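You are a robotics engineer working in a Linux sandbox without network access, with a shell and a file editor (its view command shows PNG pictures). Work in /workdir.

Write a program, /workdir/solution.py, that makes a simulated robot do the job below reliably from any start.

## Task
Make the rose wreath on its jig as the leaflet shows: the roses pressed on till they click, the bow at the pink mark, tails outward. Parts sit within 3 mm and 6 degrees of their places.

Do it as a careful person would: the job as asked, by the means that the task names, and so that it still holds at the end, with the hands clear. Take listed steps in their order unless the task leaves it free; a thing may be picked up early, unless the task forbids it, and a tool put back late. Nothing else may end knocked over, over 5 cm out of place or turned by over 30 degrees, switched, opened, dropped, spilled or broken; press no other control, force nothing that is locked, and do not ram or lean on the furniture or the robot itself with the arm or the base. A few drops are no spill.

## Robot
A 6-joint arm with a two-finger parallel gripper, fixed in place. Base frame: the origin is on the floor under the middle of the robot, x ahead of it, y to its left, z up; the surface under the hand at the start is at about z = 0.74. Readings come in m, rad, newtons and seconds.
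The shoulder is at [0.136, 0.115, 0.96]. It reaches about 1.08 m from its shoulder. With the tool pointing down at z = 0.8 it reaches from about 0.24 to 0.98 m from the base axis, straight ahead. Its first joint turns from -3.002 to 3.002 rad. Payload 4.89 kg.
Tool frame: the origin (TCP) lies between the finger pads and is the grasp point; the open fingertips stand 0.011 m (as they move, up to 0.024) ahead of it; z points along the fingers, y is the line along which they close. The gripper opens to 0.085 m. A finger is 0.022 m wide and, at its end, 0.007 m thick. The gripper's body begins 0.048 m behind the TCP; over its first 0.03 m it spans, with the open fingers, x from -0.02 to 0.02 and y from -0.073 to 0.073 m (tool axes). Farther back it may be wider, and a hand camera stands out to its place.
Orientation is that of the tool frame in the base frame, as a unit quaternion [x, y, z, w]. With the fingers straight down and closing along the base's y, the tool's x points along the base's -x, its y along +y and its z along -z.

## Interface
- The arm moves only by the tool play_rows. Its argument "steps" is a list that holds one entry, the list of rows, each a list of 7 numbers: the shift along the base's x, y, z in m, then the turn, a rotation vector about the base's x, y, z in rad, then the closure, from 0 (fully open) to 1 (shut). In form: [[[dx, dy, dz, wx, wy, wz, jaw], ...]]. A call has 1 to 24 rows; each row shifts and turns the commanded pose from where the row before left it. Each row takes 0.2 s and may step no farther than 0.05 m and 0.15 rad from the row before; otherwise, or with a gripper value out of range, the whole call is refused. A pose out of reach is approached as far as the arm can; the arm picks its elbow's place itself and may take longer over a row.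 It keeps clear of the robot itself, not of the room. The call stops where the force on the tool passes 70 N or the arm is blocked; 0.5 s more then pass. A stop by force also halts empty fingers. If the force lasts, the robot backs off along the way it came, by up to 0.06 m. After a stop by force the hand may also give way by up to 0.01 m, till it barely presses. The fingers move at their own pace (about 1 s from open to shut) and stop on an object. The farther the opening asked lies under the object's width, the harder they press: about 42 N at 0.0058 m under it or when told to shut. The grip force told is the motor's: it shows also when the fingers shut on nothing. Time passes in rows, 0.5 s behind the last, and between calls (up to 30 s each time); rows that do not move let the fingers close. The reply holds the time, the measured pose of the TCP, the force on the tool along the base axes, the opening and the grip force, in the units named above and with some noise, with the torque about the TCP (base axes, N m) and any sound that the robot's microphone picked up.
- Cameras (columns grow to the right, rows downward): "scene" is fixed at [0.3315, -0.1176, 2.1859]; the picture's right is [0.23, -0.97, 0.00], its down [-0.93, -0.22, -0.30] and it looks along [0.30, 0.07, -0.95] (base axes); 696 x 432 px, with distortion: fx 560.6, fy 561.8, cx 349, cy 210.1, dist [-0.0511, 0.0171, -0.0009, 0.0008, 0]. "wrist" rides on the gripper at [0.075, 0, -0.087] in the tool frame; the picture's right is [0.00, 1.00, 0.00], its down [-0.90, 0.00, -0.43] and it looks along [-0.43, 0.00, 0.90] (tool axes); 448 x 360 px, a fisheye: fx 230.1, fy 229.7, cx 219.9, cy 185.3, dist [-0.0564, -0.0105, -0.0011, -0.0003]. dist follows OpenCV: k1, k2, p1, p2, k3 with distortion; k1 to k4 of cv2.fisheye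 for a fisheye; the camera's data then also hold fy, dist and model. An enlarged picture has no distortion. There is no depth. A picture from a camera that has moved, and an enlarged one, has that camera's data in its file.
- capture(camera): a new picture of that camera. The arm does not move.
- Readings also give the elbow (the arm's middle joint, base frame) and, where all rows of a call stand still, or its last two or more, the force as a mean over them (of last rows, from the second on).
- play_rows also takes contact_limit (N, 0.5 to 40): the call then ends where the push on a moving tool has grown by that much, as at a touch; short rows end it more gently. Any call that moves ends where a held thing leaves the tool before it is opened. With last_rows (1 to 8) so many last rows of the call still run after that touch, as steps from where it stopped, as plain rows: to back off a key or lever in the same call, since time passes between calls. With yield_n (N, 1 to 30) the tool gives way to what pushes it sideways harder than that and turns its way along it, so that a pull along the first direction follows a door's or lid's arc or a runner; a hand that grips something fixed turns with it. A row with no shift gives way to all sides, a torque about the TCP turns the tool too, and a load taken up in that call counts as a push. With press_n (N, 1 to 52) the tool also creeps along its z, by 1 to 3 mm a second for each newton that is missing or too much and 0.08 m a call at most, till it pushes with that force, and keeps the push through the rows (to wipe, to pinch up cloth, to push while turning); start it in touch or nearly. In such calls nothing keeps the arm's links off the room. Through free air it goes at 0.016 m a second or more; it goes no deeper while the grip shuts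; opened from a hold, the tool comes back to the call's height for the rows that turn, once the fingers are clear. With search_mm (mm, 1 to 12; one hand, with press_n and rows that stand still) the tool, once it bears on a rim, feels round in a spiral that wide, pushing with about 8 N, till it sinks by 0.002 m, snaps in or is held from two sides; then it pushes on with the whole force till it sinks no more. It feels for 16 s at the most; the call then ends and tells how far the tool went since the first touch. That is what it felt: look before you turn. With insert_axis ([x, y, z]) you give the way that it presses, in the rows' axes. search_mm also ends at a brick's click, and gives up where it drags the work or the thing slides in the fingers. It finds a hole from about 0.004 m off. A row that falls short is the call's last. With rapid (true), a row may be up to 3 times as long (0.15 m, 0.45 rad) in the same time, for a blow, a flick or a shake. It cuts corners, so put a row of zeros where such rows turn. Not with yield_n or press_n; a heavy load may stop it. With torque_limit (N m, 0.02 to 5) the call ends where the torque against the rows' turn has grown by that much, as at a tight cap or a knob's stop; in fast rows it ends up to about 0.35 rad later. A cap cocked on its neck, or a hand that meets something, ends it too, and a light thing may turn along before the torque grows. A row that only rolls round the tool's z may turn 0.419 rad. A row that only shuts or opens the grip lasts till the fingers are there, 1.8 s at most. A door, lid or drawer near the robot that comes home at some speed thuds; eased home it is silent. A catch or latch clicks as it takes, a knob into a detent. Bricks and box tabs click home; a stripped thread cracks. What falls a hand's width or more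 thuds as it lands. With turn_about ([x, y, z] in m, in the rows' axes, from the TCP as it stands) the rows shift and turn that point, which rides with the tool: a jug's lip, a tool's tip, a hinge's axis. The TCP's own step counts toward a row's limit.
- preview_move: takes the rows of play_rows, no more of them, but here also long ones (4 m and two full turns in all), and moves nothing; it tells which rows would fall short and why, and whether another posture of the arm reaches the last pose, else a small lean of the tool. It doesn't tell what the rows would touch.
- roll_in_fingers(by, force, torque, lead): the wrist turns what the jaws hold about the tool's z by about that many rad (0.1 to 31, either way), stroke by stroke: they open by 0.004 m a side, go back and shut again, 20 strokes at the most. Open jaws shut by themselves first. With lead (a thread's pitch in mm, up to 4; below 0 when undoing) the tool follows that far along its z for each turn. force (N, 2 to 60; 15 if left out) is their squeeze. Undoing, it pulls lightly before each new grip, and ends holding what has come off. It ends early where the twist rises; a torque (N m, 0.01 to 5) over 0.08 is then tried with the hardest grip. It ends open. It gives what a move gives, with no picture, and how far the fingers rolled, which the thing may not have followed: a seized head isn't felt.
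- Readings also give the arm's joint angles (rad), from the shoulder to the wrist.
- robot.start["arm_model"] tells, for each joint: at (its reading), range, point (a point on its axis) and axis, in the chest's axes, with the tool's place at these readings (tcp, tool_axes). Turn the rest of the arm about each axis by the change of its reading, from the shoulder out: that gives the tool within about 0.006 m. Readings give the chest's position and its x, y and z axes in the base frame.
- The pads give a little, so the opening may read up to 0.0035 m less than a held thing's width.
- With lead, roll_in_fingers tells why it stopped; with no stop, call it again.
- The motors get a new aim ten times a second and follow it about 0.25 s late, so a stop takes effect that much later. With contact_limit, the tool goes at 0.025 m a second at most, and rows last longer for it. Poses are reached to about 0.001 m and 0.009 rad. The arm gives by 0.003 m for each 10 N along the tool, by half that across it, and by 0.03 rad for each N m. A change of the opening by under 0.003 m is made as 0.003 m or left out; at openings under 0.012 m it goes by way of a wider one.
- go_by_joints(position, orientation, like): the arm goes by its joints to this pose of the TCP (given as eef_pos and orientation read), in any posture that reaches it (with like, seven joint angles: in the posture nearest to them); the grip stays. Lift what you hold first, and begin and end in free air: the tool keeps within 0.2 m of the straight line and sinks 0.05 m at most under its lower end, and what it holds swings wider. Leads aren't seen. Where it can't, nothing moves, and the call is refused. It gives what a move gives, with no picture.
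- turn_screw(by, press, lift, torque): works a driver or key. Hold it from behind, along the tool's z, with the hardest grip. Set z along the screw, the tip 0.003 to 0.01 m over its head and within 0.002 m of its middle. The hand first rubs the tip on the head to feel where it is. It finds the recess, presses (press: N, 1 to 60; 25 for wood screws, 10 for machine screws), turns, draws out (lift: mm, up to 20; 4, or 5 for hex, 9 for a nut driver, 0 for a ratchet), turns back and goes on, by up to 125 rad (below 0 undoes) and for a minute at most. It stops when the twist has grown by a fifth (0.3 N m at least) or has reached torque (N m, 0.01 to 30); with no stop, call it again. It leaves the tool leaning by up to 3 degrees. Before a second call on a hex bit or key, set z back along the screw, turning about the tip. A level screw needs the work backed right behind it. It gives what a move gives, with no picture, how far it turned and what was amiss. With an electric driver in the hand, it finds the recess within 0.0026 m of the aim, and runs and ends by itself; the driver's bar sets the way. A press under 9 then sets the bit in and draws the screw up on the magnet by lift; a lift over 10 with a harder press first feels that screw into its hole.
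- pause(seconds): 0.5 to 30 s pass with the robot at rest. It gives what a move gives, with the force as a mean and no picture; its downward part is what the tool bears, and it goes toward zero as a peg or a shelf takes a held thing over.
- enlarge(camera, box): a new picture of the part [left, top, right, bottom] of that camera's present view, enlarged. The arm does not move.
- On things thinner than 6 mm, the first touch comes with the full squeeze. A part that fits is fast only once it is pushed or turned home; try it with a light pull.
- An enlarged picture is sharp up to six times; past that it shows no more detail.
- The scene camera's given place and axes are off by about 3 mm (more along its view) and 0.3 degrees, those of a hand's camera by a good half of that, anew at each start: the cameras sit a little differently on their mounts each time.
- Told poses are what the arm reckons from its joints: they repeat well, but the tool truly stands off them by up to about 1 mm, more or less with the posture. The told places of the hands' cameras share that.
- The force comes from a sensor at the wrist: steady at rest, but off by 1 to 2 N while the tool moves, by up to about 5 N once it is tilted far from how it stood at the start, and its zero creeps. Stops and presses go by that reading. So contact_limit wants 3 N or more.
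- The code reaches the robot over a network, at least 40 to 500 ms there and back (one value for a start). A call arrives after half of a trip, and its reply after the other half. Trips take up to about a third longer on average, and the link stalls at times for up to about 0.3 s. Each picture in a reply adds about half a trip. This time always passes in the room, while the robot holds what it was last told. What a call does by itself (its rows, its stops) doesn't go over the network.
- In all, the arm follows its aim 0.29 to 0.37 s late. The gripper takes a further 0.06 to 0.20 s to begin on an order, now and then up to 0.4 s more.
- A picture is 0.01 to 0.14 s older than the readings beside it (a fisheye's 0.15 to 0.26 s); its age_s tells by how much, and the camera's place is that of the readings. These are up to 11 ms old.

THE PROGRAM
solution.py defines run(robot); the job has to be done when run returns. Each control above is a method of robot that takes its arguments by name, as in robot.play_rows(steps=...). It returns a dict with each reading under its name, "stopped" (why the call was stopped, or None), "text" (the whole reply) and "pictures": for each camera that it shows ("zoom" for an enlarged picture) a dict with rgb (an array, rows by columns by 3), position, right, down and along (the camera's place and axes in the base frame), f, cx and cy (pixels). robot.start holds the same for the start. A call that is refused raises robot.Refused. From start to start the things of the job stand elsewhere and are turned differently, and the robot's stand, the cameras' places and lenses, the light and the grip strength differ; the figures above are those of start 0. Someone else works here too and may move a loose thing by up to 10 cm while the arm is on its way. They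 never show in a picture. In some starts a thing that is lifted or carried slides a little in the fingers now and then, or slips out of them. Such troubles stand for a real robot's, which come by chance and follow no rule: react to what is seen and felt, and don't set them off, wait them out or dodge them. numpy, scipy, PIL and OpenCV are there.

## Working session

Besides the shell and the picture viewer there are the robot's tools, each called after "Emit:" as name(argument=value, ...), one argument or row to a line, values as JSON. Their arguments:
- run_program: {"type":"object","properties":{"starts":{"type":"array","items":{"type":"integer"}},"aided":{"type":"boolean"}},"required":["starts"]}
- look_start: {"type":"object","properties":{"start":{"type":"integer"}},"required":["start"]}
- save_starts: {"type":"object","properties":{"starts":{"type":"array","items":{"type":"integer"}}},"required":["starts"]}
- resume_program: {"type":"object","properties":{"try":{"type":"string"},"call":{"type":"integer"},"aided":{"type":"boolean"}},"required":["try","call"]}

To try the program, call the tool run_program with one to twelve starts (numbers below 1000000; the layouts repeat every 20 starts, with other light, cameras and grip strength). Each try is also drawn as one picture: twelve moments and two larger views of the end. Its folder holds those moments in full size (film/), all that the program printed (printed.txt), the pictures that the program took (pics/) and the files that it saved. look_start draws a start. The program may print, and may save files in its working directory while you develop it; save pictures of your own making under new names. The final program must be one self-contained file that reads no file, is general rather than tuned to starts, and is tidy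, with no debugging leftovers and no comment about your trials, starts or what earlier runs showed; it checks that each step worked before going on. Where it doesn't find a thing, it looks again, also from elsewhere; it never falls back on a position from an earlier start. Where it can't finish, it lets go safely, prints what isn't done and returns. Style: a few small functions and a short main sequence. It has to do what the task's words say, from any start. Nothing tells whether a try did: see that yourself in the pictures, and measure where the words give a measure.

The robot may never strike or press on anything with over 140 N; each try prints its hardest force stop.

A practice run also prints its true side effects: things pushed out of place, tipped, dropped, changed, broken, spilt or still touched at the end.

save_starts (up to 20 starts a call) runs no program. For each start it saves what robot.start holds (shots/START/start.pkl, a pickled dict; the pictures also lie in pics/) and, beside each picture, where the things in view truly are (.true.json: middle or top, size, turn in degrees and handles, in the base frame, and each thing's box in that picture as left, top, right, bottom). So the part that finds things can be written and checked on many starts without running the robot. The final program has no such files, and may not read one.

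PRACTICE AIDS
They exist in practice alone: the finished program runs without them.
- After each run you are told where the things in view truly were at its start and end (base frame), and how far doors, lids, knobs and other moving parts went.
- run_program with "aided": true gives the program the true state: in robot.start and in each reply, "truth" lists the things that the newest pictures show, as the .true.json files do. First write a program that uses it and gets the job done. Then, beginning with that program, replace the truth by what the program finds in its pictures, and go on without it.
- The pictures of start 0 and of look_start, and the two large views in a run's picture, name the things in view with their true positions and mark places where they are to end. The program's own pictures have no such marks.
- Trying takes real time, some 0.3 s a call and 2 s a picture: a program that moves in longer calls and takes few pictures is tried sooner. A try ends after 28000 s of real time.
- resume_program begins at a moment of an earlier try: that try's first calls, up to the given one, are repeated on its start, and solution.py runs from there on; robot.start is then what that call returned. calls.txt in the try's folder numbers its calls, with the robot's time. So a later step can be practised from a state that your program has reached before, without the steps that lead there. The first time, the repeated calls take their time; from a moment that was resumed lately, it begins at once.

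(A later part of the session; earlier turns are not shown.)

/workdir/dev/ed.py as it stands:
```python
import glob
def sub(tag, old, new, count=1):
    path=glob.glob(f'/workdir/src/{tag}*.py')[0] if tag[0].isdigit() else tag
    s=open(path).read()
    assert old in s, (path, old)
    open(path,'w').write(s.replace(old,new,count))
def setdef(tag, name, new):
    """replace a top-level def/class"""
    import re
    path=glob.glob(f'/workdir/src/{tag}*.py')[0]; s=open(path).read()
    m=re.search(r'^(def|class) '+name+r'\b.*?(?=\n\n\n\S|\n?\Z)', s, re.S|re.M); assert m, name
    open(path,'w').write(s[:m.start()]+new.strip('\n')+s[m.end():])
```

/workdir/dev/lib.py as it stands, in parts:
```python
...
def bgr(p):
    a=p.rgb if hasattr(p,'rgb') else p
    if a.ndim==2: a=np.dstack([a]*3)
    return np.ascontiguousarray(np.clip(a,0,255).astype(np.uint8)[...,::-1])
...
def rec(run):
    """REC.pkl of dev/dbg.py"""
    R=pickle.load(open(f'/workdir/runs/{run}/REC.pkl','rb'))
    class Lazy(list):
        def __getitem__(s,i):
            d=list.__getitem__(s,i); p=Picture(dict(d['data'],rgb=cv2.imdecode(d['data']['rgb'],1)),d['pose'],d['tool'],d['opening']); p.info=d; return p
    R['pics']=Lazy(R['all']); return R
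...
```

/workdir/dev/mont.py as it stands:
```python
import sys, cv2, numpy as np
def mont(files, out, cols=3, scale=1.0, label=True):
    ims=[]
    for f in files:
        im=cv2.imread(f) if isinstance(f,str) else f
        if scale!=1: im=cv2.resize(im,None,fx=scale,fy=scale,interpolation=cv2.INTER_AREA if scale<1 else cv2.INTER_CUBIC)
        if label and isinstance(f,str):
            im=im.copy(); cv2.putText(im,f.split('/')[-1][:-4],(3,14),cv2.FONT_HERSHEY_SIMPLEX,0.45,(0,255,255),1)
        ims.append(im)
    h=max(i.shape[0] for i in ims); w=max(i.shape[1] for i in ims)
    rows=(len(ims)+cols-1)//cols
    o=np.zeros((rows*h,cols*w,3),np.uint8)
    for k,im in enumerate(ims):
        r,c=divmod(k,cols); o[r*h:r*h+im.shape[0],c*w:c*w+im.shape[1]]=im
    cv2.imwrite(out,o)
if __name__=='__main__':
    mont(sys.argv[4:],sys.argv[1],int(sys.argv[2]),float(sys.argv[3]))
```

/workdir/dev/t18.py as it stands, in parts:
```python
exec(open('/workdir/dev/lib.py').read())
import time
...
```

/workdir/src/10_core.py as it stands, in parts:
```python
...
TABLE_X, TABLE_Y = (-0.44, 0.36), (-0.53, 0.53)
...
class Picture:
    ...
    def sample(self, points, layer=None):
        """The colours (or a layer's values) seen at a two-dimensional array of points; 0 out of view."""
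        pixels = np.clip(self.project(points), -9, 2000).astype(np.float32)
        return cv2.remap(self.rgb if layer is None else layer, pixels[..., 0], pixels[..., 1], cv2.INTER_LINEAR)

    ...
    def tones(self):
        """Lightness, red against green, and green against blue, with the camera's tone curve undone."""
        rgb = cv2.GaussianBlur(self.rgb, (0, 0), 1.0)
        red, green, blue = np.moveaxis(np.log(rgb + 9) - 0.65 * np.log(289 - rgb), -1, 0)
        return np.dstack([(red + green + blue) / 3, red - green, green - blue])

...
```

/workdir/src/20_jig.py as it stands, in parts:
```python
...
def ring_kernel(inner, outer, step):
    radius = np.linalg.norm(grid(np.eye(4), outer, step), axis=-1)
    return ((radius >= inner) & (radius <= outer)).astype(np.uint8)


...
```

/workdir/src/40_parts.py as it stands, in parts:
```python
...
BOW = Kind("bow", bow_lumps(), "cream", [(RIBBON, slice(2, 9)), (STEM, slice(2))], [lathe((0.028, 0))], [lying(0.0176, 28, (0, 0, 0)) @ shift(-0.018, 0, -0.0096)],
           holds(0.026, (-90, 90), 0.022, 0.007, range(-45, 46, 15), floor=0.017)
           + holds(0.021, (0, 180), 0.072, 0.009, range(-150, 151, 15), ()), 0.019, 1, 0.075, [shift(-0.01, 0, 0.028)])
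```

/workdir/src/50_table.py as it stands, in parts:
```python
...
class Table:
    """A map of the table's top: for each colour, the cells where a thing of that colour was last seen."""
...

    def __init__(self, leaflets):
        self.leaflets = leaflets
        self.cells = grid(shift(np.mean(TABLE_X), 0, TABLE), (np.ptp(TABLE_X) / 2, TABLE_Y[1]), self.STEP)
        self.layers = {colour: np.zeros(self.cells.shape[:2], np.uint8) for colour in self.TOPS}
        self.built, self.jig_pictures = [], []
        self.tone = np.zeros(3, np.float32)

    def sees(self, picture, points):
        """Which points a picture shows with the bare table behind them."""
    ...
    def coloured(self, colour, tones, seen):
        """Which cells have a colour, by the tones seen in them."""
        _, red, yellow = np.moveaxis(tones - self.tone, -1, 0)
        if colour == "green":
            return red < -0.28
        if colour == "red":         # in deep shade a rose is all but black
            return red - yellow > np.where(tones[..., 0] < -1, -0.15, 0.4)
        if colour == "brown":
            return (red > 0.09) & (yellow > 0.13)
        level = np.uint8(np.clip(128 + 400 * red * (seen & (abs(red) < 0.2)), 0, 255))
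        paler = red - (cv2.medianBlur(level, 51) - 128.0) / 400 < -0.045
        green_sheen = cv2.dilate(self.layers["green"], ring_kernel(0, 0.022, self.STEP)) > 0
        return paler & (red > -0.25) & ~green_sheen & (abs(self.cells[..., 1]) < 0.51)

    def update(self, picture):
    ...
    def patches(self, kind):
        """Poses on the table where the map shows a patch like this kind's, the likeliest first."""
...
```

View /tmp/a.png

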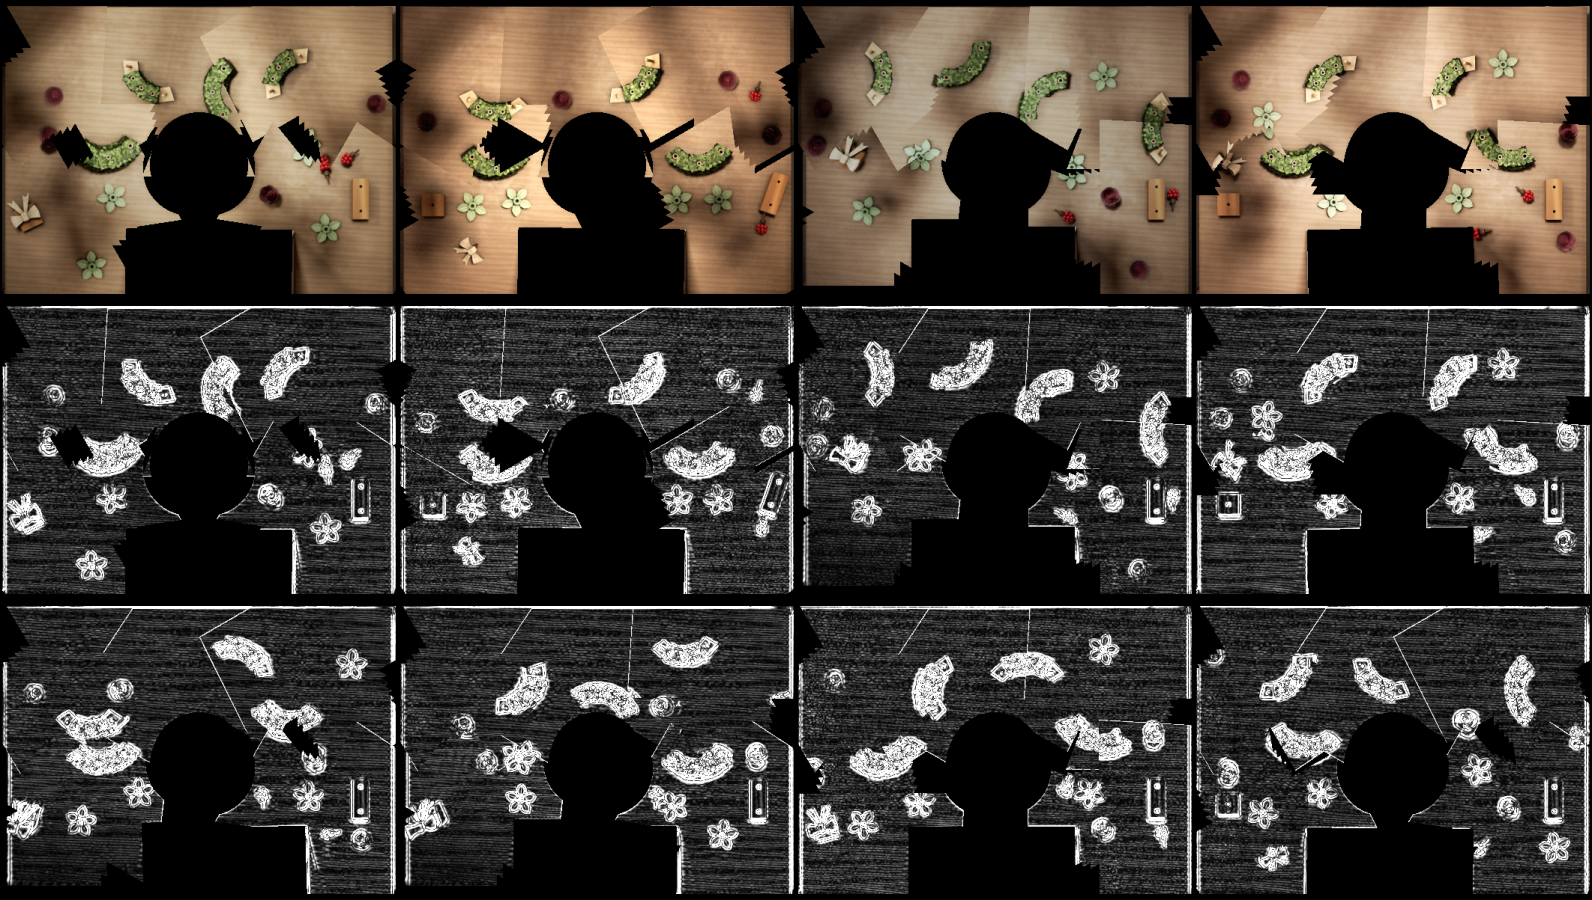

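```bash
cd /workdir && cat > /tmp/e.py <<'E'
exec(open('/workdir/dev/ed.py').read())
sub('50','''        level = np.uint8(np.clip(128 + 400 * red * (seen & (abs(red) < 0.2)), 0, 255))
        paler = red - (cv2.medianBlur(level, 51) - 128.0) / 400 < -0.045
        green_sheen = cv2.dilate(self.layers["green"], ring_kernel(0, 0.022, self.STEP)) > 0
        return paler & (red > -0.25) & ~green_sheen & (abs(self.cells[..., 1]) < 0.51)
''','''        # The cream bow is hardly paler than the table, but full of sharp edges.
        sharp = abs(cv2.Laplacian(cv2.GaussianBlur(tones[..., 0], (0, 0), 0.8), -1, ksize=3)) > 0.22
        others = cv2.dilate(self.layers["green"] | self.layers["red"], ring_kernel(0, 0.016, self.STEP))
        inland = (abs(self.cells[..., 1]) < 0.505) & (self.cells[..., 0] > TABLE_X[0] + 0.025)
        return (cv2.GaussianBlur(np.float32(sharp & seen & inland), (0, 0), 4) > 0.5) & (others == 0)
''')
E
python /tmp/e.py; cat > /tmp/v.py <<'E'
exec(open('/workdir/dev/lib.py').read())
ims=[]
for run in ('017_start102','017_start106','016_start128','016_start112','015_start111','017_start113','016_start116','017_start117'):
    R=rec(run); T=Table(R['leaflets']); top=np.zeros(T.cells.shape,np.float32); pair=[]
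    f=[f for f in R['fits'] if f['what']=='match' and f['kind']=='bow'][0]
    for lo,hi in ((22,40),(40,f['n']-8)):
        for i,d in enumerate(R['all']):
            if d['radius']>0.16 and lo<d['n']<=hi and np.linalg.norm(d['point'][:2])>0.01:
                p=R['pics'][i]; T.update(p); pts=T.cells+0.03*Z; seen=T.sees(p,pts); top[seen]=p.sample(pts)[seen]
        a=bgr(top); cs=cv2.findContours(T.layers['cream'],0,1)[0]; cv2.drawContours(a,cs,-1,(255,255,0),2)
        for k,P in enumerate(T.patches(BOW)): u=((P[:2,3]-T.cells[0,0,:2])/T.STEP).astype(int); cv2.putText(a,str(k),(u[1]+15,u[0]),0,0.9,(0,255,255),2)
        pair.append(cv2.resize(a,(398,300),interpolation=cv2.INTER_AREA))
    ims.append(pair)
cv2.imwrite('/tmp/a.png',np.vstack([np.hstack([p[0] for p in ims[:4]]),np.hstack([p[1] for p in ims[:4]]),np.hstack([p[1] for p in ims[4:]])]))
E
python /tmp/v.py
```

```text
(no output)
```

View /tmp/a.png

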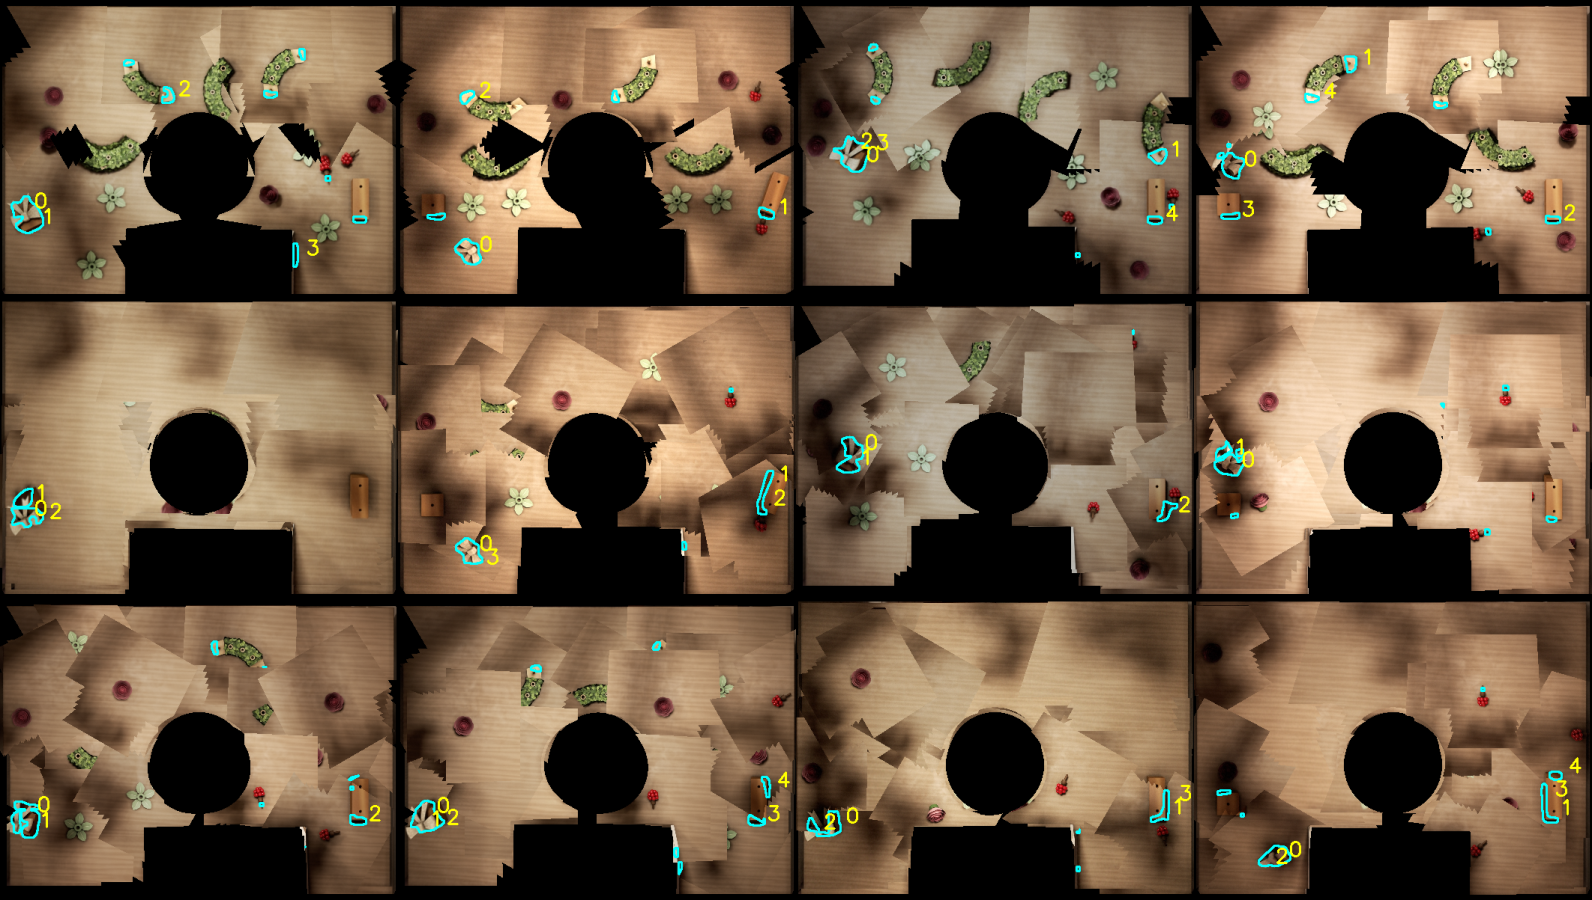

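```bash
cd /workdir; wc -l src/*; ls runs | tail -20
```

```text
  445 src/10_core.py
  120 src/20_jig.py
  156 src/30_fit.py
  160 src/40_parts.py
  213 src/50_table.py
  279 src/60_handle.py
  115 src/70_main.py
 1488 total
014_start14
014_start7
015_start101
015_start104
015_start108
015_start109
015_start111
015_start114
016_start109
016_start112
016_start113
016_start115
016_start116
016_start128
017_start102
017_start106
017_start113
017_start117
017_start118
017_start119
```

```bash
cd /workdir; cat src/10_core.py src/20_jig.py
```

```text
"""Builds the rose wreath on its jig.

Everything is reckoned in the jig's frame: origin under the middle of the disc, x away from
the pink mark, y to the left, z up from the floor. Poses are 4 x 4 matrices, lengths metres.
"""
from contextlib import suppress
from dataclasses import dataclass, field, replace
from functools import cached_property
from itertools import product

import cv2
import numpy as np
from scipy.optimize import least_squares
from scipy.spatial.transform import Rotation

# The workplace.
TABLE, JIG_TOP, JIG_RADIUS = 0.74, 0.752, 0.127
TABLE_X, TABLE_Y = (-0.44, 0.36), (-0.53, 0.53)
BACK_WALL, LEFT_WALL, COUNTER_Y, COUNTER_TOP = 0.367, 0.537, -0.55, 0.97
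LEAFLET_FOOT, LEAFLET_RISE, LEAFLET_HALF = np.array([0.175, 0, TABLE]), np.array([0.193, 0, 0.265]), 0.21
MARK = np.array([[-0.057, 0, 0], [-0.0207, -0.02, 0], [-0.0207, 0.02, 0]])

# The robot.
UPPER_ARM, FOREARM, SIDE_STEP, WRIST_LINK, HAND_LENGTH = 0.425, 0.392, 0.134, 0.1, 0.242
JOINT_LOW = np.array([-2.9, -1.5, 0.12, -1.0, 0.35, -2.97])
JOINT_HIGH = np.array([2.9, 1.85, 2.75, 4.2, 2.8, 2.97])
FULL_OPENING = 0.0853
CAMERA_PITCH = 0.4444
X, Y, Z = np.eye(3)


class Trouble(Exception):
    """A step did not go as planned."""


class Hopeless(Exception):
    """Trying again would not help."""


# ---------------------------------------------------------------- geometry

def shift(*offset):
    pose = np.eye(4)
    pose[:3, 3] = np.ravel(offset)
    return pose


def turn(axis, angle=1.0):
    pose = np.eye(4)
    pose[:3, :3] = cv2.Rodrigues(np.asarray(axis, float) * angle)[0]
    return pose


def inverse(pose):
    return np.linalg.inv(pose)


def apply(pose, points):
    return np.asarray(points) @ pose[:3, :3].T + pose[:3, 3]


def unit(vector):
    return vector / np.linalg.norm(vector, axis=-1, keepdims=True)


def wrap(angle, period=2 * np.pi):
    return (angle + period / 2) % period - period / 2


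def heading(vector):
    return np.arctan2(vector[1], vector[0])


def polar(radius, angle, z=0.0):
    return np.stack(np.broadcast_arrays(radius * np.cos(angle), radius * np.sin(angle), z), -1)


def nudge(step):
    """The pose of a shift and a rotation vector, six numbers."""
    return shift(step[:3]) @ turn(step[3:6])


def difference(start, end):
    """The shift and rotation vector that lead from one pose to another."""
    return np.r_[end[:3, 3] - start[:3, 3], Rotation.from_matrix(end[:3, :3] @ start[:3, :3].T).as_rotvec()]


def alike(pose, other):
    return np.linalg.norm((pose - other)[:3, 3]) < 0.012 and np.linalg.norm((pose - other)[:3, :3]) < 0.4


def advance(pose, step):
    result = turn(step[3:]) @ pose
    result[:3, 3] = pose[:3, 3] + step[:3]
    return result


def hand_pose(point, yaw, lean=0.0, roll=0.0):
    """Fingers down with the camera trailing the heading yaw, leant to point ahead, rolled to point left."""
    return shift(point) @ turn(Z, yaw) @ turn(X, roll) @ turn(Y, np.pi - lean)


# ---------------------------------------------------------------- kinematics and clearance

def chain(base, q):
    """The tool's pose and the joints' places (shoulder, elbow, three of the wrist) at angles q."""
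    ahead, left = polar(1, q[0]), polar(1, q[0] + np.pi / 2)
    elbow = UPPER_ARM * (ahead * np.sin(q[1]) + Z * np.cos(q[1]))
    wrist1 = elbow + FOREARM * (ahead * np.sin(q[1] + q[2]) + Z * np.cos(q[1] + q[2]))
    pitch = q[1] + q[2] - q[3]
    link = ahead * np.cos(pitch) - Z * np.sin(pitch)
    wrist2 = wrist1 + SIDE_STEP * left
    wrist3 = wrist2 + WRIST_LINK * link
    along = np.cross(left, link) * np.sin(q[4]) + left * np.cos(q[4])
    tool = shift(wrist3 + HAND_LENGTH * along)
    tool[:3, :3] = np.c_[-link, np.cross(link, along), along]
    places = [SIDE_STEP * left, elbow + SIDE_STEP * left, elbow, wrist1, wrist2, wrist3]
    return base @ tool @ turn(Z, q[5]), apply(base, places)


def solve(base, pose):
    """The joint angles, elbow up, that give the tool this pose; None if it is out of reach."""
    tool = inverse(base) @ pose
    along = tool[:3, 2]
    wrist3 = tool[:3, 3] - HAND_LENGTH * along
    if np.hypot(*wrist3[:2]) < 2 * SIDE_STEP:
        return None
    pan = heading(wrist3) - np.arcsin(SIDE_STEP / np.hypot(*wrist3[:2]))
    ahead, left = polar(1, pan), polar(1, pan + np.pi / 2)
    link = unit(np.cross(along, left))
    wrist1 = wrist3 - WRIST_LINK * link
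    out, up = wrist1 @ ahead, wrist1[2]
    bend = (out ** 2 + up ** 2 - UPPER_ARM ** 2 - FOREARM ** 2) / (2 * UPPER_ARM * FOREARM)
    if abs(bend) > 1:
        return None
    elbow = np.arccos(bend)
    lift = np.arctan2(out, up) - np.arctan2(FOREARM * np.sin(elbow), UPPER_ARM + FOREARM * bend)
    q = np.array([pan, lift, elbow, lift + elbow - np.arctan2(-link[2], link @ ahead), np.arccos(along @ left),
                  np.arctan2(tool[:3, 0] @ np.cross(link, along), -tool[:3, 0] @ link)])
    return q if np.all((q > JOINT_LOW) & (q < JOINT_HIGH)) else None


def fingertip(opening):
    """How far the fingertips stand ahead of the TCP."""
    return np.sqrt(0.0572 ** 2 - (opening / 2 - 0.006) ** 2) - 0.0332


def hand_balls(opening):
    """Balls (x, y, z, radius) in the tool's frame that cover the hand."""
    tip, half = fingertip(opening), opening / 2
    balls = [[0.085, 0, -0.104, 0.023], [0.055, 0, -0.118, 0.015], [-0.046, 0, -0.097, 0.016],
             [-0.046, 0, -0.125, 0.016], [0, 0, -0.075, 0.03], [0, 0, -0.11, 0.042], [0, 0, -0.14, 0.046],
             [0, 0, -0.17, 0.048], [0, 0, -0.2, 0.052]]
    for side in (-1, 1):
        balls += [[x, side * (half + 0.0037), tip - back, 0.0037]
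                  for x in (-0.0075, 0, 0.0075) for back in (0.0037, 0.012)]
        balls += [[x, side * (half + 0.006), tip - 0.024, 0.007] for x in (-0.005, 0.005)]
        balls += [[0, side * (half + 0.012), tip - 0.045, 0.016], [0, side * (0.046 + half / 4), -0.07, 0.02]]
    return np.array(balls)


def arm_balls(places):
    """Balls that cover the arm's links, from the joints' places."""
    shoulder, outer_elbow, elbow, wrist1, wrist2, wrist3 = places
    runs = [(shoulder, outer_elbow, 5, 0.08), (elbow, wrist1, 9, 0.07), (wrist1, wrist2, 4, 0.062),
            (wrist2, wrist3, 4, 0.058)]
    return np.vstack([np.c_[np.linspace(a, b, n), np.full(n, radius)] for a, b, n, radius in runs])


def outside(*overshoots):
    """The distance to a box-like body, from how far a point lies beyond each of its faces."""
    over = np.stack(np.broadcast_arrays(*overshoots))
    return np.linalg.norm(np.maximum(over, 0), axis=0) + np.minimum(over.max(0), 0)


def leaflet_gap(points, leaflets):
    """How far points are from the wedge under the leaflet, at whichever of the given poses it stands."""
    local = np.stack([apply(inverse(pose), points) for pose in leaflets])
    return outside(local @ unit(np.cross(LEAFLET_RISE, Y)), abs(local[..., 1]) - LEAFLET_HALF).min(0)


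def room_gap(balls, leaflets):
    """The least distance of the balls from the walls, the counter and the leaflet."""
    x, y, z, radius = balls.T
    gaps = [BACK_WALL - x, LEFT_WALL - y, outside(y - COUNTER_Y, z - COUNTER_TOP), leaflet_gap(balls[:, :3], leaflets)]
    return (np.min(gaps, 0) - radius).min()


def things_gap(balls, posts):
    """The least distance of the balls from upright cylinders (x, y, top, radius)."""
    if not len(posts):
        return np.inf
    apart = np.linalg.norm(balls[:, None, :2] - posts[:, :2], axis=-1) - posts[:, 3]
    return (outside(apart, balls[:, 2:3] - posts[:, 2]) - balls[:, 3:]).min()


# ---------------------------------------------------------------- pictures

class Picture:
    """A picture and the pose of its camera (x right, y down, z along)."""

    def __init__(self, data, pose, tool=None, opening=FULL_OPENING):
        self.data, self.pose, self.eye, self.tool, self.opening = data, pose, pose[:3, 3], tool, opening
        self.rgb = data["rgb"].astype(np.float32)
        self.focal = np.array([data["f"], data.get("fy", data["f"])])
        self.middle = np.array([data["cx"], data["cy"]])

    def project(self, points):
        local = (np.asarray(points) - self.eye) @ self.pose[:3, :3]
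        flat = local[..., :2] / np.maximum(local[..., 2:], 1e-4)
        if "dist" in self.data:
            k, radius = self.data["dist"], np.linalg.norm(flat, axis=-1, keepdims=True) + 1e-9
            bent = np.arctan(radius) if self.data["model"] == "fisheye" else radius
            flat = flat * bent * (1 + k[0] * bent ** 2 + k[1] * bent ** 4) / radius
        return flat * self.focal + self.middle

    def rays(self, pixels):
        """The lines of sight through pixels of an enlarged picture."""
        flat = (np.asarray(pixels) - self.middle) / self.focal
        return unit(np.concatenate([flat, np.ones_like(flat[..., :1])], -1) @ self.pose[:3, :3].T)

    def on_plane(self, pixels, point, normal=Z):
        rays = self.rays(pixels)
        return self.eye + rays * ((point - self.eye) @ normal / (rays @ normal))[..., None]

    def sample(self, points, layer=None):
        """The colours (or a layer's values) seen at a two-dimensional array of points; 0 out of view."""
        pixels = np.clip(self.project(points), -9, 2000).astype(np.float32)
        return cv2.remap(self.rgb if layer is None else layer, pixels[..., 0], pixels[..., 1], cv2.INTER_LINEAR)

    @cached_property
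    def tones(self):
        """Lightness, red against green, and green against blue, with the camera's tone curve undone."""
        rgb = cv2.GaussianBlur(self.rgb, (0, 0), 1.0)
        red, green, blue = np.moveaxis(np.log(rgb + 9) - 0.65 * np.log(289 - rgb), -1, 0)
        return np.dstack([(red + green + blue) / 3, red - green, green - blue])

    def shows(self, points, margin=0.0015):
        """Which points lie inside the picture and not behind the hand."""
        pixels = self.project(points)
        seen = np.all((pixels > 2) & (pixels < np.subtract(self.rgb.shape[1::-1], 3)), -1)
        eye, local = apply(inverse(self.tool), self.eye), apply(inverse(self.tool), points)
        for face in np.linspace(1, -1, 5) * (0.011 + margin):
            share = (eye[0] - face) / np.maximum(eye[0] - local[..., 0], 1e-6)
            _, y, z = np.moveaxis(eye + share[..., None] * (local - eye), -1, 0)
            finger = (abs(y) > self.opening / 2 - margin) & (z < fingertip(self.opening) + 2 * margin)
            seen &= ~((share < 1) & (finger | (z < -0.049) & (face > 0.01)))
        return seen


def grid(pose, half, step):
    """A raster of points in the xy plane of a pose."""
    half = np.broadcast_to(half, 2)
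    x, y = np.meshgrid(*(np.arange(-round(h / step), round(h / step) + 1) * step for h in half), indexing="ij")
    return apply(pose, np.stack([x, y, 0 * x], -1))


def told_pose(data):
    pose = shift(data["position"])
    pose[:3, :3] = Rotation.from_matrix(np.c_[data["right"], data["down"], data["along"]]).as_matrix()
    return pose


# ---------------------------------------------------------------- the arm

class Arm:
    """Moves the robot and takes its pictures, in the jig's frame."""

    NOMINAL_MOUNT = shift(0.075, 0, -0.0865) @ turn(Y, -CAMERA_PITCH) @ turn(Z, np.pi / 2)

    def __init__(self, robot):
        self.robot, self.reading = robot, robot.start
        self.to_jig = np.eye(4)
        self.mount = self.NOMINAL_MOUNT
        self.aim, self.opening = self.tool, FULL_OPENING
        self.load, self.heard, self.headroom = None, "", 0.808
        self.leaflets = [shift(LEAFLET_FOOT + [-0.01, y, 0]) for y in (-0.06, 0.06)]
        self.lens = robot.start["pictures"]["wrist"]
        self.camera_bias = shift(self.lens["position"] - (self.tool @ self.mount)[:3, 3])
        self.shoulder = shift(np.add(robot.start["chest position"], robot.start["arm_model"]["point"][0]))

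    @property
    def tool(self):
        pose = shift(self.reading["eef_pos"])
        pose[:3, :3] = Rotation.from_quat(self.reading["orientation"]).as_matrix()
        return self.to_jig @ pose

    @property
    def base(self):
        return self.to_jig @ self.shoulder

    def reframe(self, jig):
        """Takes the jig's pose, given in the present frame, as the new frame."""
        self.to_jig, self.aim = inverse(jig) @ self.to_jig, inverse(jig) @ self.aim

    def balls(self, pose, opening=None):
        """Balls that cover the hand, and what it holds, at a pose."""
        balls = hand_balls(opening or self.reading["opening"])
        if self.load:
            balls = np.vstack([balls, np.c_[apply(self.load.pose, self.load.kind.body), 0 * self.load.kind.body[:, 0]]])
        return np.c_[apply(pose, balls[:, :3]), balls[:, 3]]

    def lowest(self, pose):
        return (self.balls(pose) @ [0, 0, 1, -1]).min()

    def gap(self, pose, opening=None, floor=TABLE - 0.004, q=None):
        """How far the robot stays from the room at this pose; below zero where it can't stand so."""
        q = solve(self.base, pose) if q is None else q
        if q is None:
            return -1.0
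        balls = np.vstack([self.balls(pose, opening), arm_balls(chain(self.base, q)[1])])
        return room_gap(balls, self.leaflets) if (balls @ [0, 0, 1, -1]).min() > floor else -1.0

    def follow(self, poses, rest=0, **options):
        """Plays one row for each pose, then rows at rest. Tells why it stopped early, or None."""
        rotate = self.to_jig[:3, :3].T
        closure = float(np.clip(1 - self.opening / FULL_OPENING, 0, 1))
        steps = [difference(a, b) for a, b in zip([self.aim, *poses], poses)] + [np.zeros(6)] * rest
        rows = [[*map(float, rotate @ step[:3]), *map(float, rotate @ step[3:]), closure] for step in steps]
        for first in range(0, len(rows), 24):
            self.reading = self.robot.play_rows(steps=[rows[first:first + 24]], **options)
            self.heard += "".join(line for line in self.reading["text"].splitlines() if "heard" in line)
            if self.reading["stopped"]:
                break
        self.aim = poses[-1] if len(poses) else self.aim
        lag = difference(self.aim, self.tool)
        if self.reading["stopped"] or np.linalg.norm(lag[:3]) > 0.002 or np.linalg.norm(lag[3:]) > 0.016:
            self.aim = self.tool
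        if self.load and "left the tool" in (self.reading["stopped"] or ""):
            name, self.load = self.load.kind.name, None
            raise Trouble(f"the {name} has slipped out")
        return self.reading["stopped"]

    def line(self, goal, pace=0.03, rest=0, **options):
        """Moves straight to a pose, at most pace metres a row."""
        step = difference(self.aim, goal)
        count = int(max(np.linalg.norm(step[:3]) / pace, np.linalg.norm(step[3:]) / 0.12)) + 1
        return self.follow([advance(self.aim, step * (k + 1) / count) for k in range(count)], rest, **options)

    def settle(self, goal, point=np.zeros(3)):
        """Trims the arm's aim till a point of the tool stands right over its place in the goal pose."""
        for _ in range(5):
            miss = apply(goal, point) - apply(self.tool, point)
            twist = difference(self.tool, goal)[3:]
            twist *= np.abs(twist) > 0.007
            if np.hypot(*miss[:2]) < 0.00045 and not twist.any():
                break
            self.line(advance(self.aim, 0.7 * np.r_[miss, twist]))
        self.aim = goal

    def sweep(self, start, end, floor):
        """The joint angles and poses, row by row, of an even turn of the joints, lifted where it sags under floor."""
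        count = int(np.abs(end - start).max() / 0.13) + 2
        while True:
            angles = np.linspace(start, end, count + 1)
            poses = [chain(self.base, q)[0] for q in angles]
            poses = [shift(0, 0, max(floor - self.lowest(pose), 0)) @ pose for pose in poses]
            steps = np.array([difference(a, b) for a, b in zip(poses, poses[1:])])
            if np.linalg.norm(steps.reshape(-1, 2, 3) / [[0.043], [0.135]], axis=2).max() < 1:
                return list(zip(angles, poses))[1:]
            count += 1 + count // 8

    def travel(self, goal, rest=2):
        """Goes through free air to a pose, round the room and above all that stands on the table."""
        start, end = solve(self.base, self.aim), solve(self.base, goal)
        if end is None:
            raise Trouble("a pose is out of reach")
        start = np.delete(self.reading["joint angles"], 2) if start is None else start
        floor = min(self.headroom, self.lowest(self.aim), self.lowest(goal))
        ample = min(0.025, self.gap(self.aim, q=start) - 0.004, self.gap(goal) - 0.004)
        for margin, stops in product((ample, min(ample, 0.002)), self.detours(start, end)):
            way = [row for a, b in zip(stops, stops[1:]) if a is not b for row in self.sweep(a, b, floor)]
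            if all(self.gap(pose, q=q if self.lowest(pose) > floor + 1e-6 else None) > margin for q, pose in way):
                if self.follow([pose for _, pose in way], rest):
                    raise Trouble("the arm was stopped on its way")
                return
        raise Trouble("there is no clear way to a pose")

    def stops_inward(self, q):
        """A posture, and others ever farther in over the table: straight in, or with the hand turning upright."""
        middle, pose = np.array([-0.1, 0, 1.0]), chain(self.base, q)[0]
        hub = solve(self.base, hand_pose(middle, heading(-self.base[:2, 3])))
        stops = [q]
        for share in (0.2, 0.5, 1):
            stops += [np.r_[(q + share * (hub - q))[:5], q[5]],
                      solve(self.base, shift(0.7 * share * (middle - pose[:3, 3])) @ pose)]
        return [stop for stop in stops if stop is not None]

    def detours(self, start, end):
        """Ways between two postures, as lists of postures; the shortest comes first."""
        ways = [[start, a, b, end] for a, b in product(self.stops_inward(start), self.stops_inward(end))]
        return sorted(ways, key=lambda way: np.linalg.norm(np.diff(way, axis=0), axis=1).sum())

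    def grip(self, opening):
        """Drives the jaws to an opening and tells the one they reach."""
        self.opening = opening
        self.follow([], rest=3)
        return self.reading["opening"]

    def picture(self, data):
        """Wraps a wrist picture, with the camera placed by the measured mount."""
        tool = self.to_jig @ inverse(self.camera_bias) @ told_pose(data) @ inverse(self.NOMINAL_MOUNT)
        return Picture(data, tool @ self.mount, tool, self.reading["opening"])

    def look(self, point, radius):
        """An enlarged wrist picture of a ball round a point."""
        lens = Picture(self.lens, self.tool @ self.mount)
        local = apply(inverse(lens.pose), point)
        sight = unit(local)
        across = unit(np.cross(Y, sight))
        rim = local + radius * polar(1, np.arange(8) * np.pi / 4) @ [across, np.cross(sight, across), sight]
        flat = rim[:, :2] / np.maximum(rim[:, 2:], 0.02)
        corners = [[[x, y, 1] for x in (flat[:, 0].min(), flat[:, 0].max())] for y in (flat[:, 1].min(), flat[:, 1].max())]
        pixels = lens.project(apply(lens.pose, corners))
        size = self.lens["rgb"].shape[1::-1]
        low = np.clip([pixels[:, 0, 0].max(), pixels[0, :, 1].max()], 0, np.subtract(size, 20))
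        high = np.clip([pixels[:, 1, 0].min(), pixels[1, :, 1].min()], low + 20, size)
        box = [int(round(value)) for value in (*low, *high)]
        return self.picture(self.robot.enlarge(camera="wrist", box=box)["pictures"]["zoom"])

    def view_poses(self, point, distance):
        """Poses from which the camera sees a point, each with its line of sight."""
        for slant in (0.0, 0.2, 0.4, 0.6, 0.8):
            for yaw in np.arange(12) * np.pi / 6:
                for lean in (slant, slant - 0.35):
                    sight = polar(np.sin(slant), yaw, -np.cos(slant))
                    pose = hand_pose(point - distance * sight, yaw, lean) @ shift(-self.mount[:3, 3])
                    yield pose, sight

    def view(self, point, radius, want=-Z, unlike=()):
        """Looks at a ball round a point along about the wanted line of sight, and not as in the given pictures."""
        distance = np.clip(1.9 * radius, 0.22, 0.42)
        options = []
        for pose, sight in self.view_poses(np.asarray(point), distance):
            q = solve(self.base, pose)
            if q is not None and q[2] > 0.3:
                askew = np.arccos(min((pose @ self.mount)[:3, 2] @ sight, 1)) * radius / distance
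                same = sum(max(1 - np.linalg.norm(sight - unit(point - other.eye)) / 0.45, 0) for other in unlike)
                options.append((np.arccos(min(sight @ want, 1)) + askew + 2 * same + 0.08 * abs(q[5]), pose))
        for _, pose in sorted(options, key=lambda option: option[0]):
            sight = np.linspace(point, (pose @ self.mount)[:3, 3], 12)[2:]
            if self.gap(pose, floor=0.835) > 0.025 and leaflet_gap(sight, self.leaflets).min() > 0:
                self.travel(pose)
                return self.look(point, radius)
        raise Trouble("there is no place to look from")


# ---------------------------------------------------------------- finding the jig

def pinkness(rgb):
    return np.minimum(rgb[..., 0], rgb[..., 2]) - rgb[..., 1]


def ring_kernel(inner, outer, step):
    radius = np.linalg.norm(grid(np.eye(4), outer, step), axis=-1)
    return ((radius >= inner) & (radius <= outer)).astype(np.uint8)


def spot_mark(picture):
    """How clearly a picture shows a pink spot amid yellow wood, and where."""
    points = grid(shift(0.4, 0, JIG_TOP), (0.8, 1.1), 0.004)
    pink = pinkness(cv2.GaussianBlur(picture.sample(points), (0, 0), 1.2))
    score = pink - cv2.dilate(pink, ring_kernel(0.036, 0.055, 0.004))
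    return score.max(), points[np.unravel_index(score.argmax(), score.shape)]


def edge_points(picture, layer, places, normals, reach):
    """Where a layer of the picture falls most steeply along each normal, within reach of its place."""
    offsets = np.linspace(-reach, reach, 41)
    fall = -np.gradient(picture.sample(places[:, None] + offsets[:, None] * normals[:, None], layer), axis=1)
    weight = np.maximum(fall - 0.5 * fall.max(1, keepdims=True), 0) + 1e-9
    return places + normals * (weight @ offsets / weight.sum(1))[:, None]


def mark_corners(picture, near):
    """The pixels of the pink triangle's three corners, anticlockwise from above."""
    points = grid(shift(near), 0.05, 0.0005)
    layer = cv2.GaussianBlur(pinkness(picture.rgb), (0, 0), 0.8)
    pink = picture.sample(points, layer + 255) - 255
    level = (np.percentile(pink, 98) + np.median(pink[pink > -250])) / 2
    contours = cv2.findContours((pink > level).astype(np.uint8), cv2.RETR_EXTERNAL, cv2.CHAIN_APPROX_NONE)[0]
    outline = max(contours, key=cv2.contourArea)[:, 0]
    area, corners = cv2.minEnclosingTriangle(np.float32(points[outline[:, 1], outline[:, 0], None, :2] * 1000))
    if not 550 < area < 950:
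        raise Trouble("the pink mark isn't clear")
    corners = np.c_[corners[:, 0] / 1000, np.full(3, near[2])]
    corners = corners[np.argsort(np.arctan2(*(corners - corners.mean(0)).T[1::-1]))]
    sides = []
    for a, b in zip(corners, np.roll(corners, -1, 0)):
        places = a + np.linspace(0.15, 0.85, 30)[:, None] * (b - a)
        edge = edge_points(picture, layer, places, np.tile(unit(np.cross(b - a, Z)), (30, 1)), 0.002)
        du, dv, u, v = cv2.fitLine(np.float32(picture.project(edge)), cv2.DIST_HUBER, 0, 0.01, 0.01).ravel()
        sides.append(np.cross([u, v, 1.0], [u + 100.0 * du, v + 100.0 * dv, 1.0]))
    meets = np.cross(np.roll(sides, 1, 0), sides)
    return meets[:, :2] / meets[:, 2:]


def jig_pose(picture, near):
    """The jig's pose by the mark: of its three corners the tip is the one that puts the disc's rim right."""
    corners = picture.on_plane(mark_corners(picture, near), near)
    colour = np.log(cv2.GaussianBlur(picture.rgb, (0, 0), 1) + 10)
    yellow = colour[..., 1] - colour[..., 2]
    around = np.linspace(0, 2 * np.pi, 90)[None]
    options = []
    for tip in corners:
        pose = shift(*tip[:2], 0) @ turn(Z, heading(corners.mean(0) - tip)) @ shift(-MARK[0])
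        inner, outer = (picture.sample(apply(pose, polar(JIG_RADIUS + d, around, JIG_TOP)), yellow)
                        for d in (-0.006, 0.008))
        options.append((np.median(inner - outer), pose))
    return max(options, key=lambda option: option[0])[1]


def find_jig(arm):
    """Finds the jig, first from afar and then from above, and makes its frame the arm's."""
    pictures = arm.robot.start["pictures"]
    for attempt in range(5):
        score, mark = max(spot_mark(Picture(data, told_pose(data))) for data in pictures.values())
        if score > 55:
            break
        inward = shift(*-0.1 * arm.tool[:2, 3], 0.05) if np.hypot(*arm.tool[:2, 3]) > 0.45 else shift(0, 0, 0.05)
        arm.line(turn(Z, -0.3 * np.sign(arm.tool[1, 3])) @ inward @ arm.aim, rest=2)
        pictures = {name: arm.robot.capture(camera=name)["pictures"][name] for name in pictures}
    else:
        raise Trouble("the jig isn't in sight")
    arm.line(hand_pose([*0.95 * mark[:2], 1.02], heading(mark)), pace=0.04, rest=2)
    arm.reframe(jig_pose(arm.look(mark, 0.18), mark))


def fit_mount(pictures):
    """The corrections of the camera's mount and the jig's frame that make all pictures of the mark agree."""
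    near = MARK.mean(0) + JIG_TOP * Z
    pixels = []
    for picture in pictures:
        corners = mark_corners(picture, near)
        pixels.append(np.roll(corners, -picture.on_plane(corners, near)[:, 0].argmin(), 0))

    def unpack(x):
        return nudge(x[:6]), shift(*x[6:8], 0) @ turn(Z, x[8])

    def misses(x):
        mount, jig = unpack(x)
        rows = [x[:3] / 30, x[3:6] / 60]
        for picture, seen in zip(pictures, pixels):
            moved = Picture(picture.data, picture.pose @ mount)
            scale = np.linalg.norm(near - moved.eye) / moved.focal[0]
            rows.append((moved.project(apply(jig, MARK + JIG_TOP * Z)) - seen).ravel() * scale)
        return np.concatenate(rows) * 1000

    fit = least_squares(misses, np.zeros(9), x_scale=0.001, loss="soft_l1", f_scale=0.2)
    if np.median(np.abs(fit.fun)) > 0.3:
        raise Trouble("the pictures of the pink mark disagree")
    return unpack(fit.x)


def calibrate(arm):
    """Looks at the mark from six sides to learn how the camera sits on the hand."""
    middle = MARK.mean(0) + JIG_TOP * Z
    pictures = []
    for yaw, height, back in ((0, 0.95, 0), (1.57, 0.95, 0), (2, 0.82, 0.03), (0, 0.82, 0.03), (-2, 0.82, 0.03),
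                              (-1.57, 0.95, 0)):
        arm.travel(hand_pose([*middle[:2], height], yaw) @ shift(-back, 0, 0))
        pictures.append(arm.look(middle, 0.04))
    mount, jig = fit_mount(pictures)
    arm.mount = arm.mount @ mount
    arm.reframe(jig)
```

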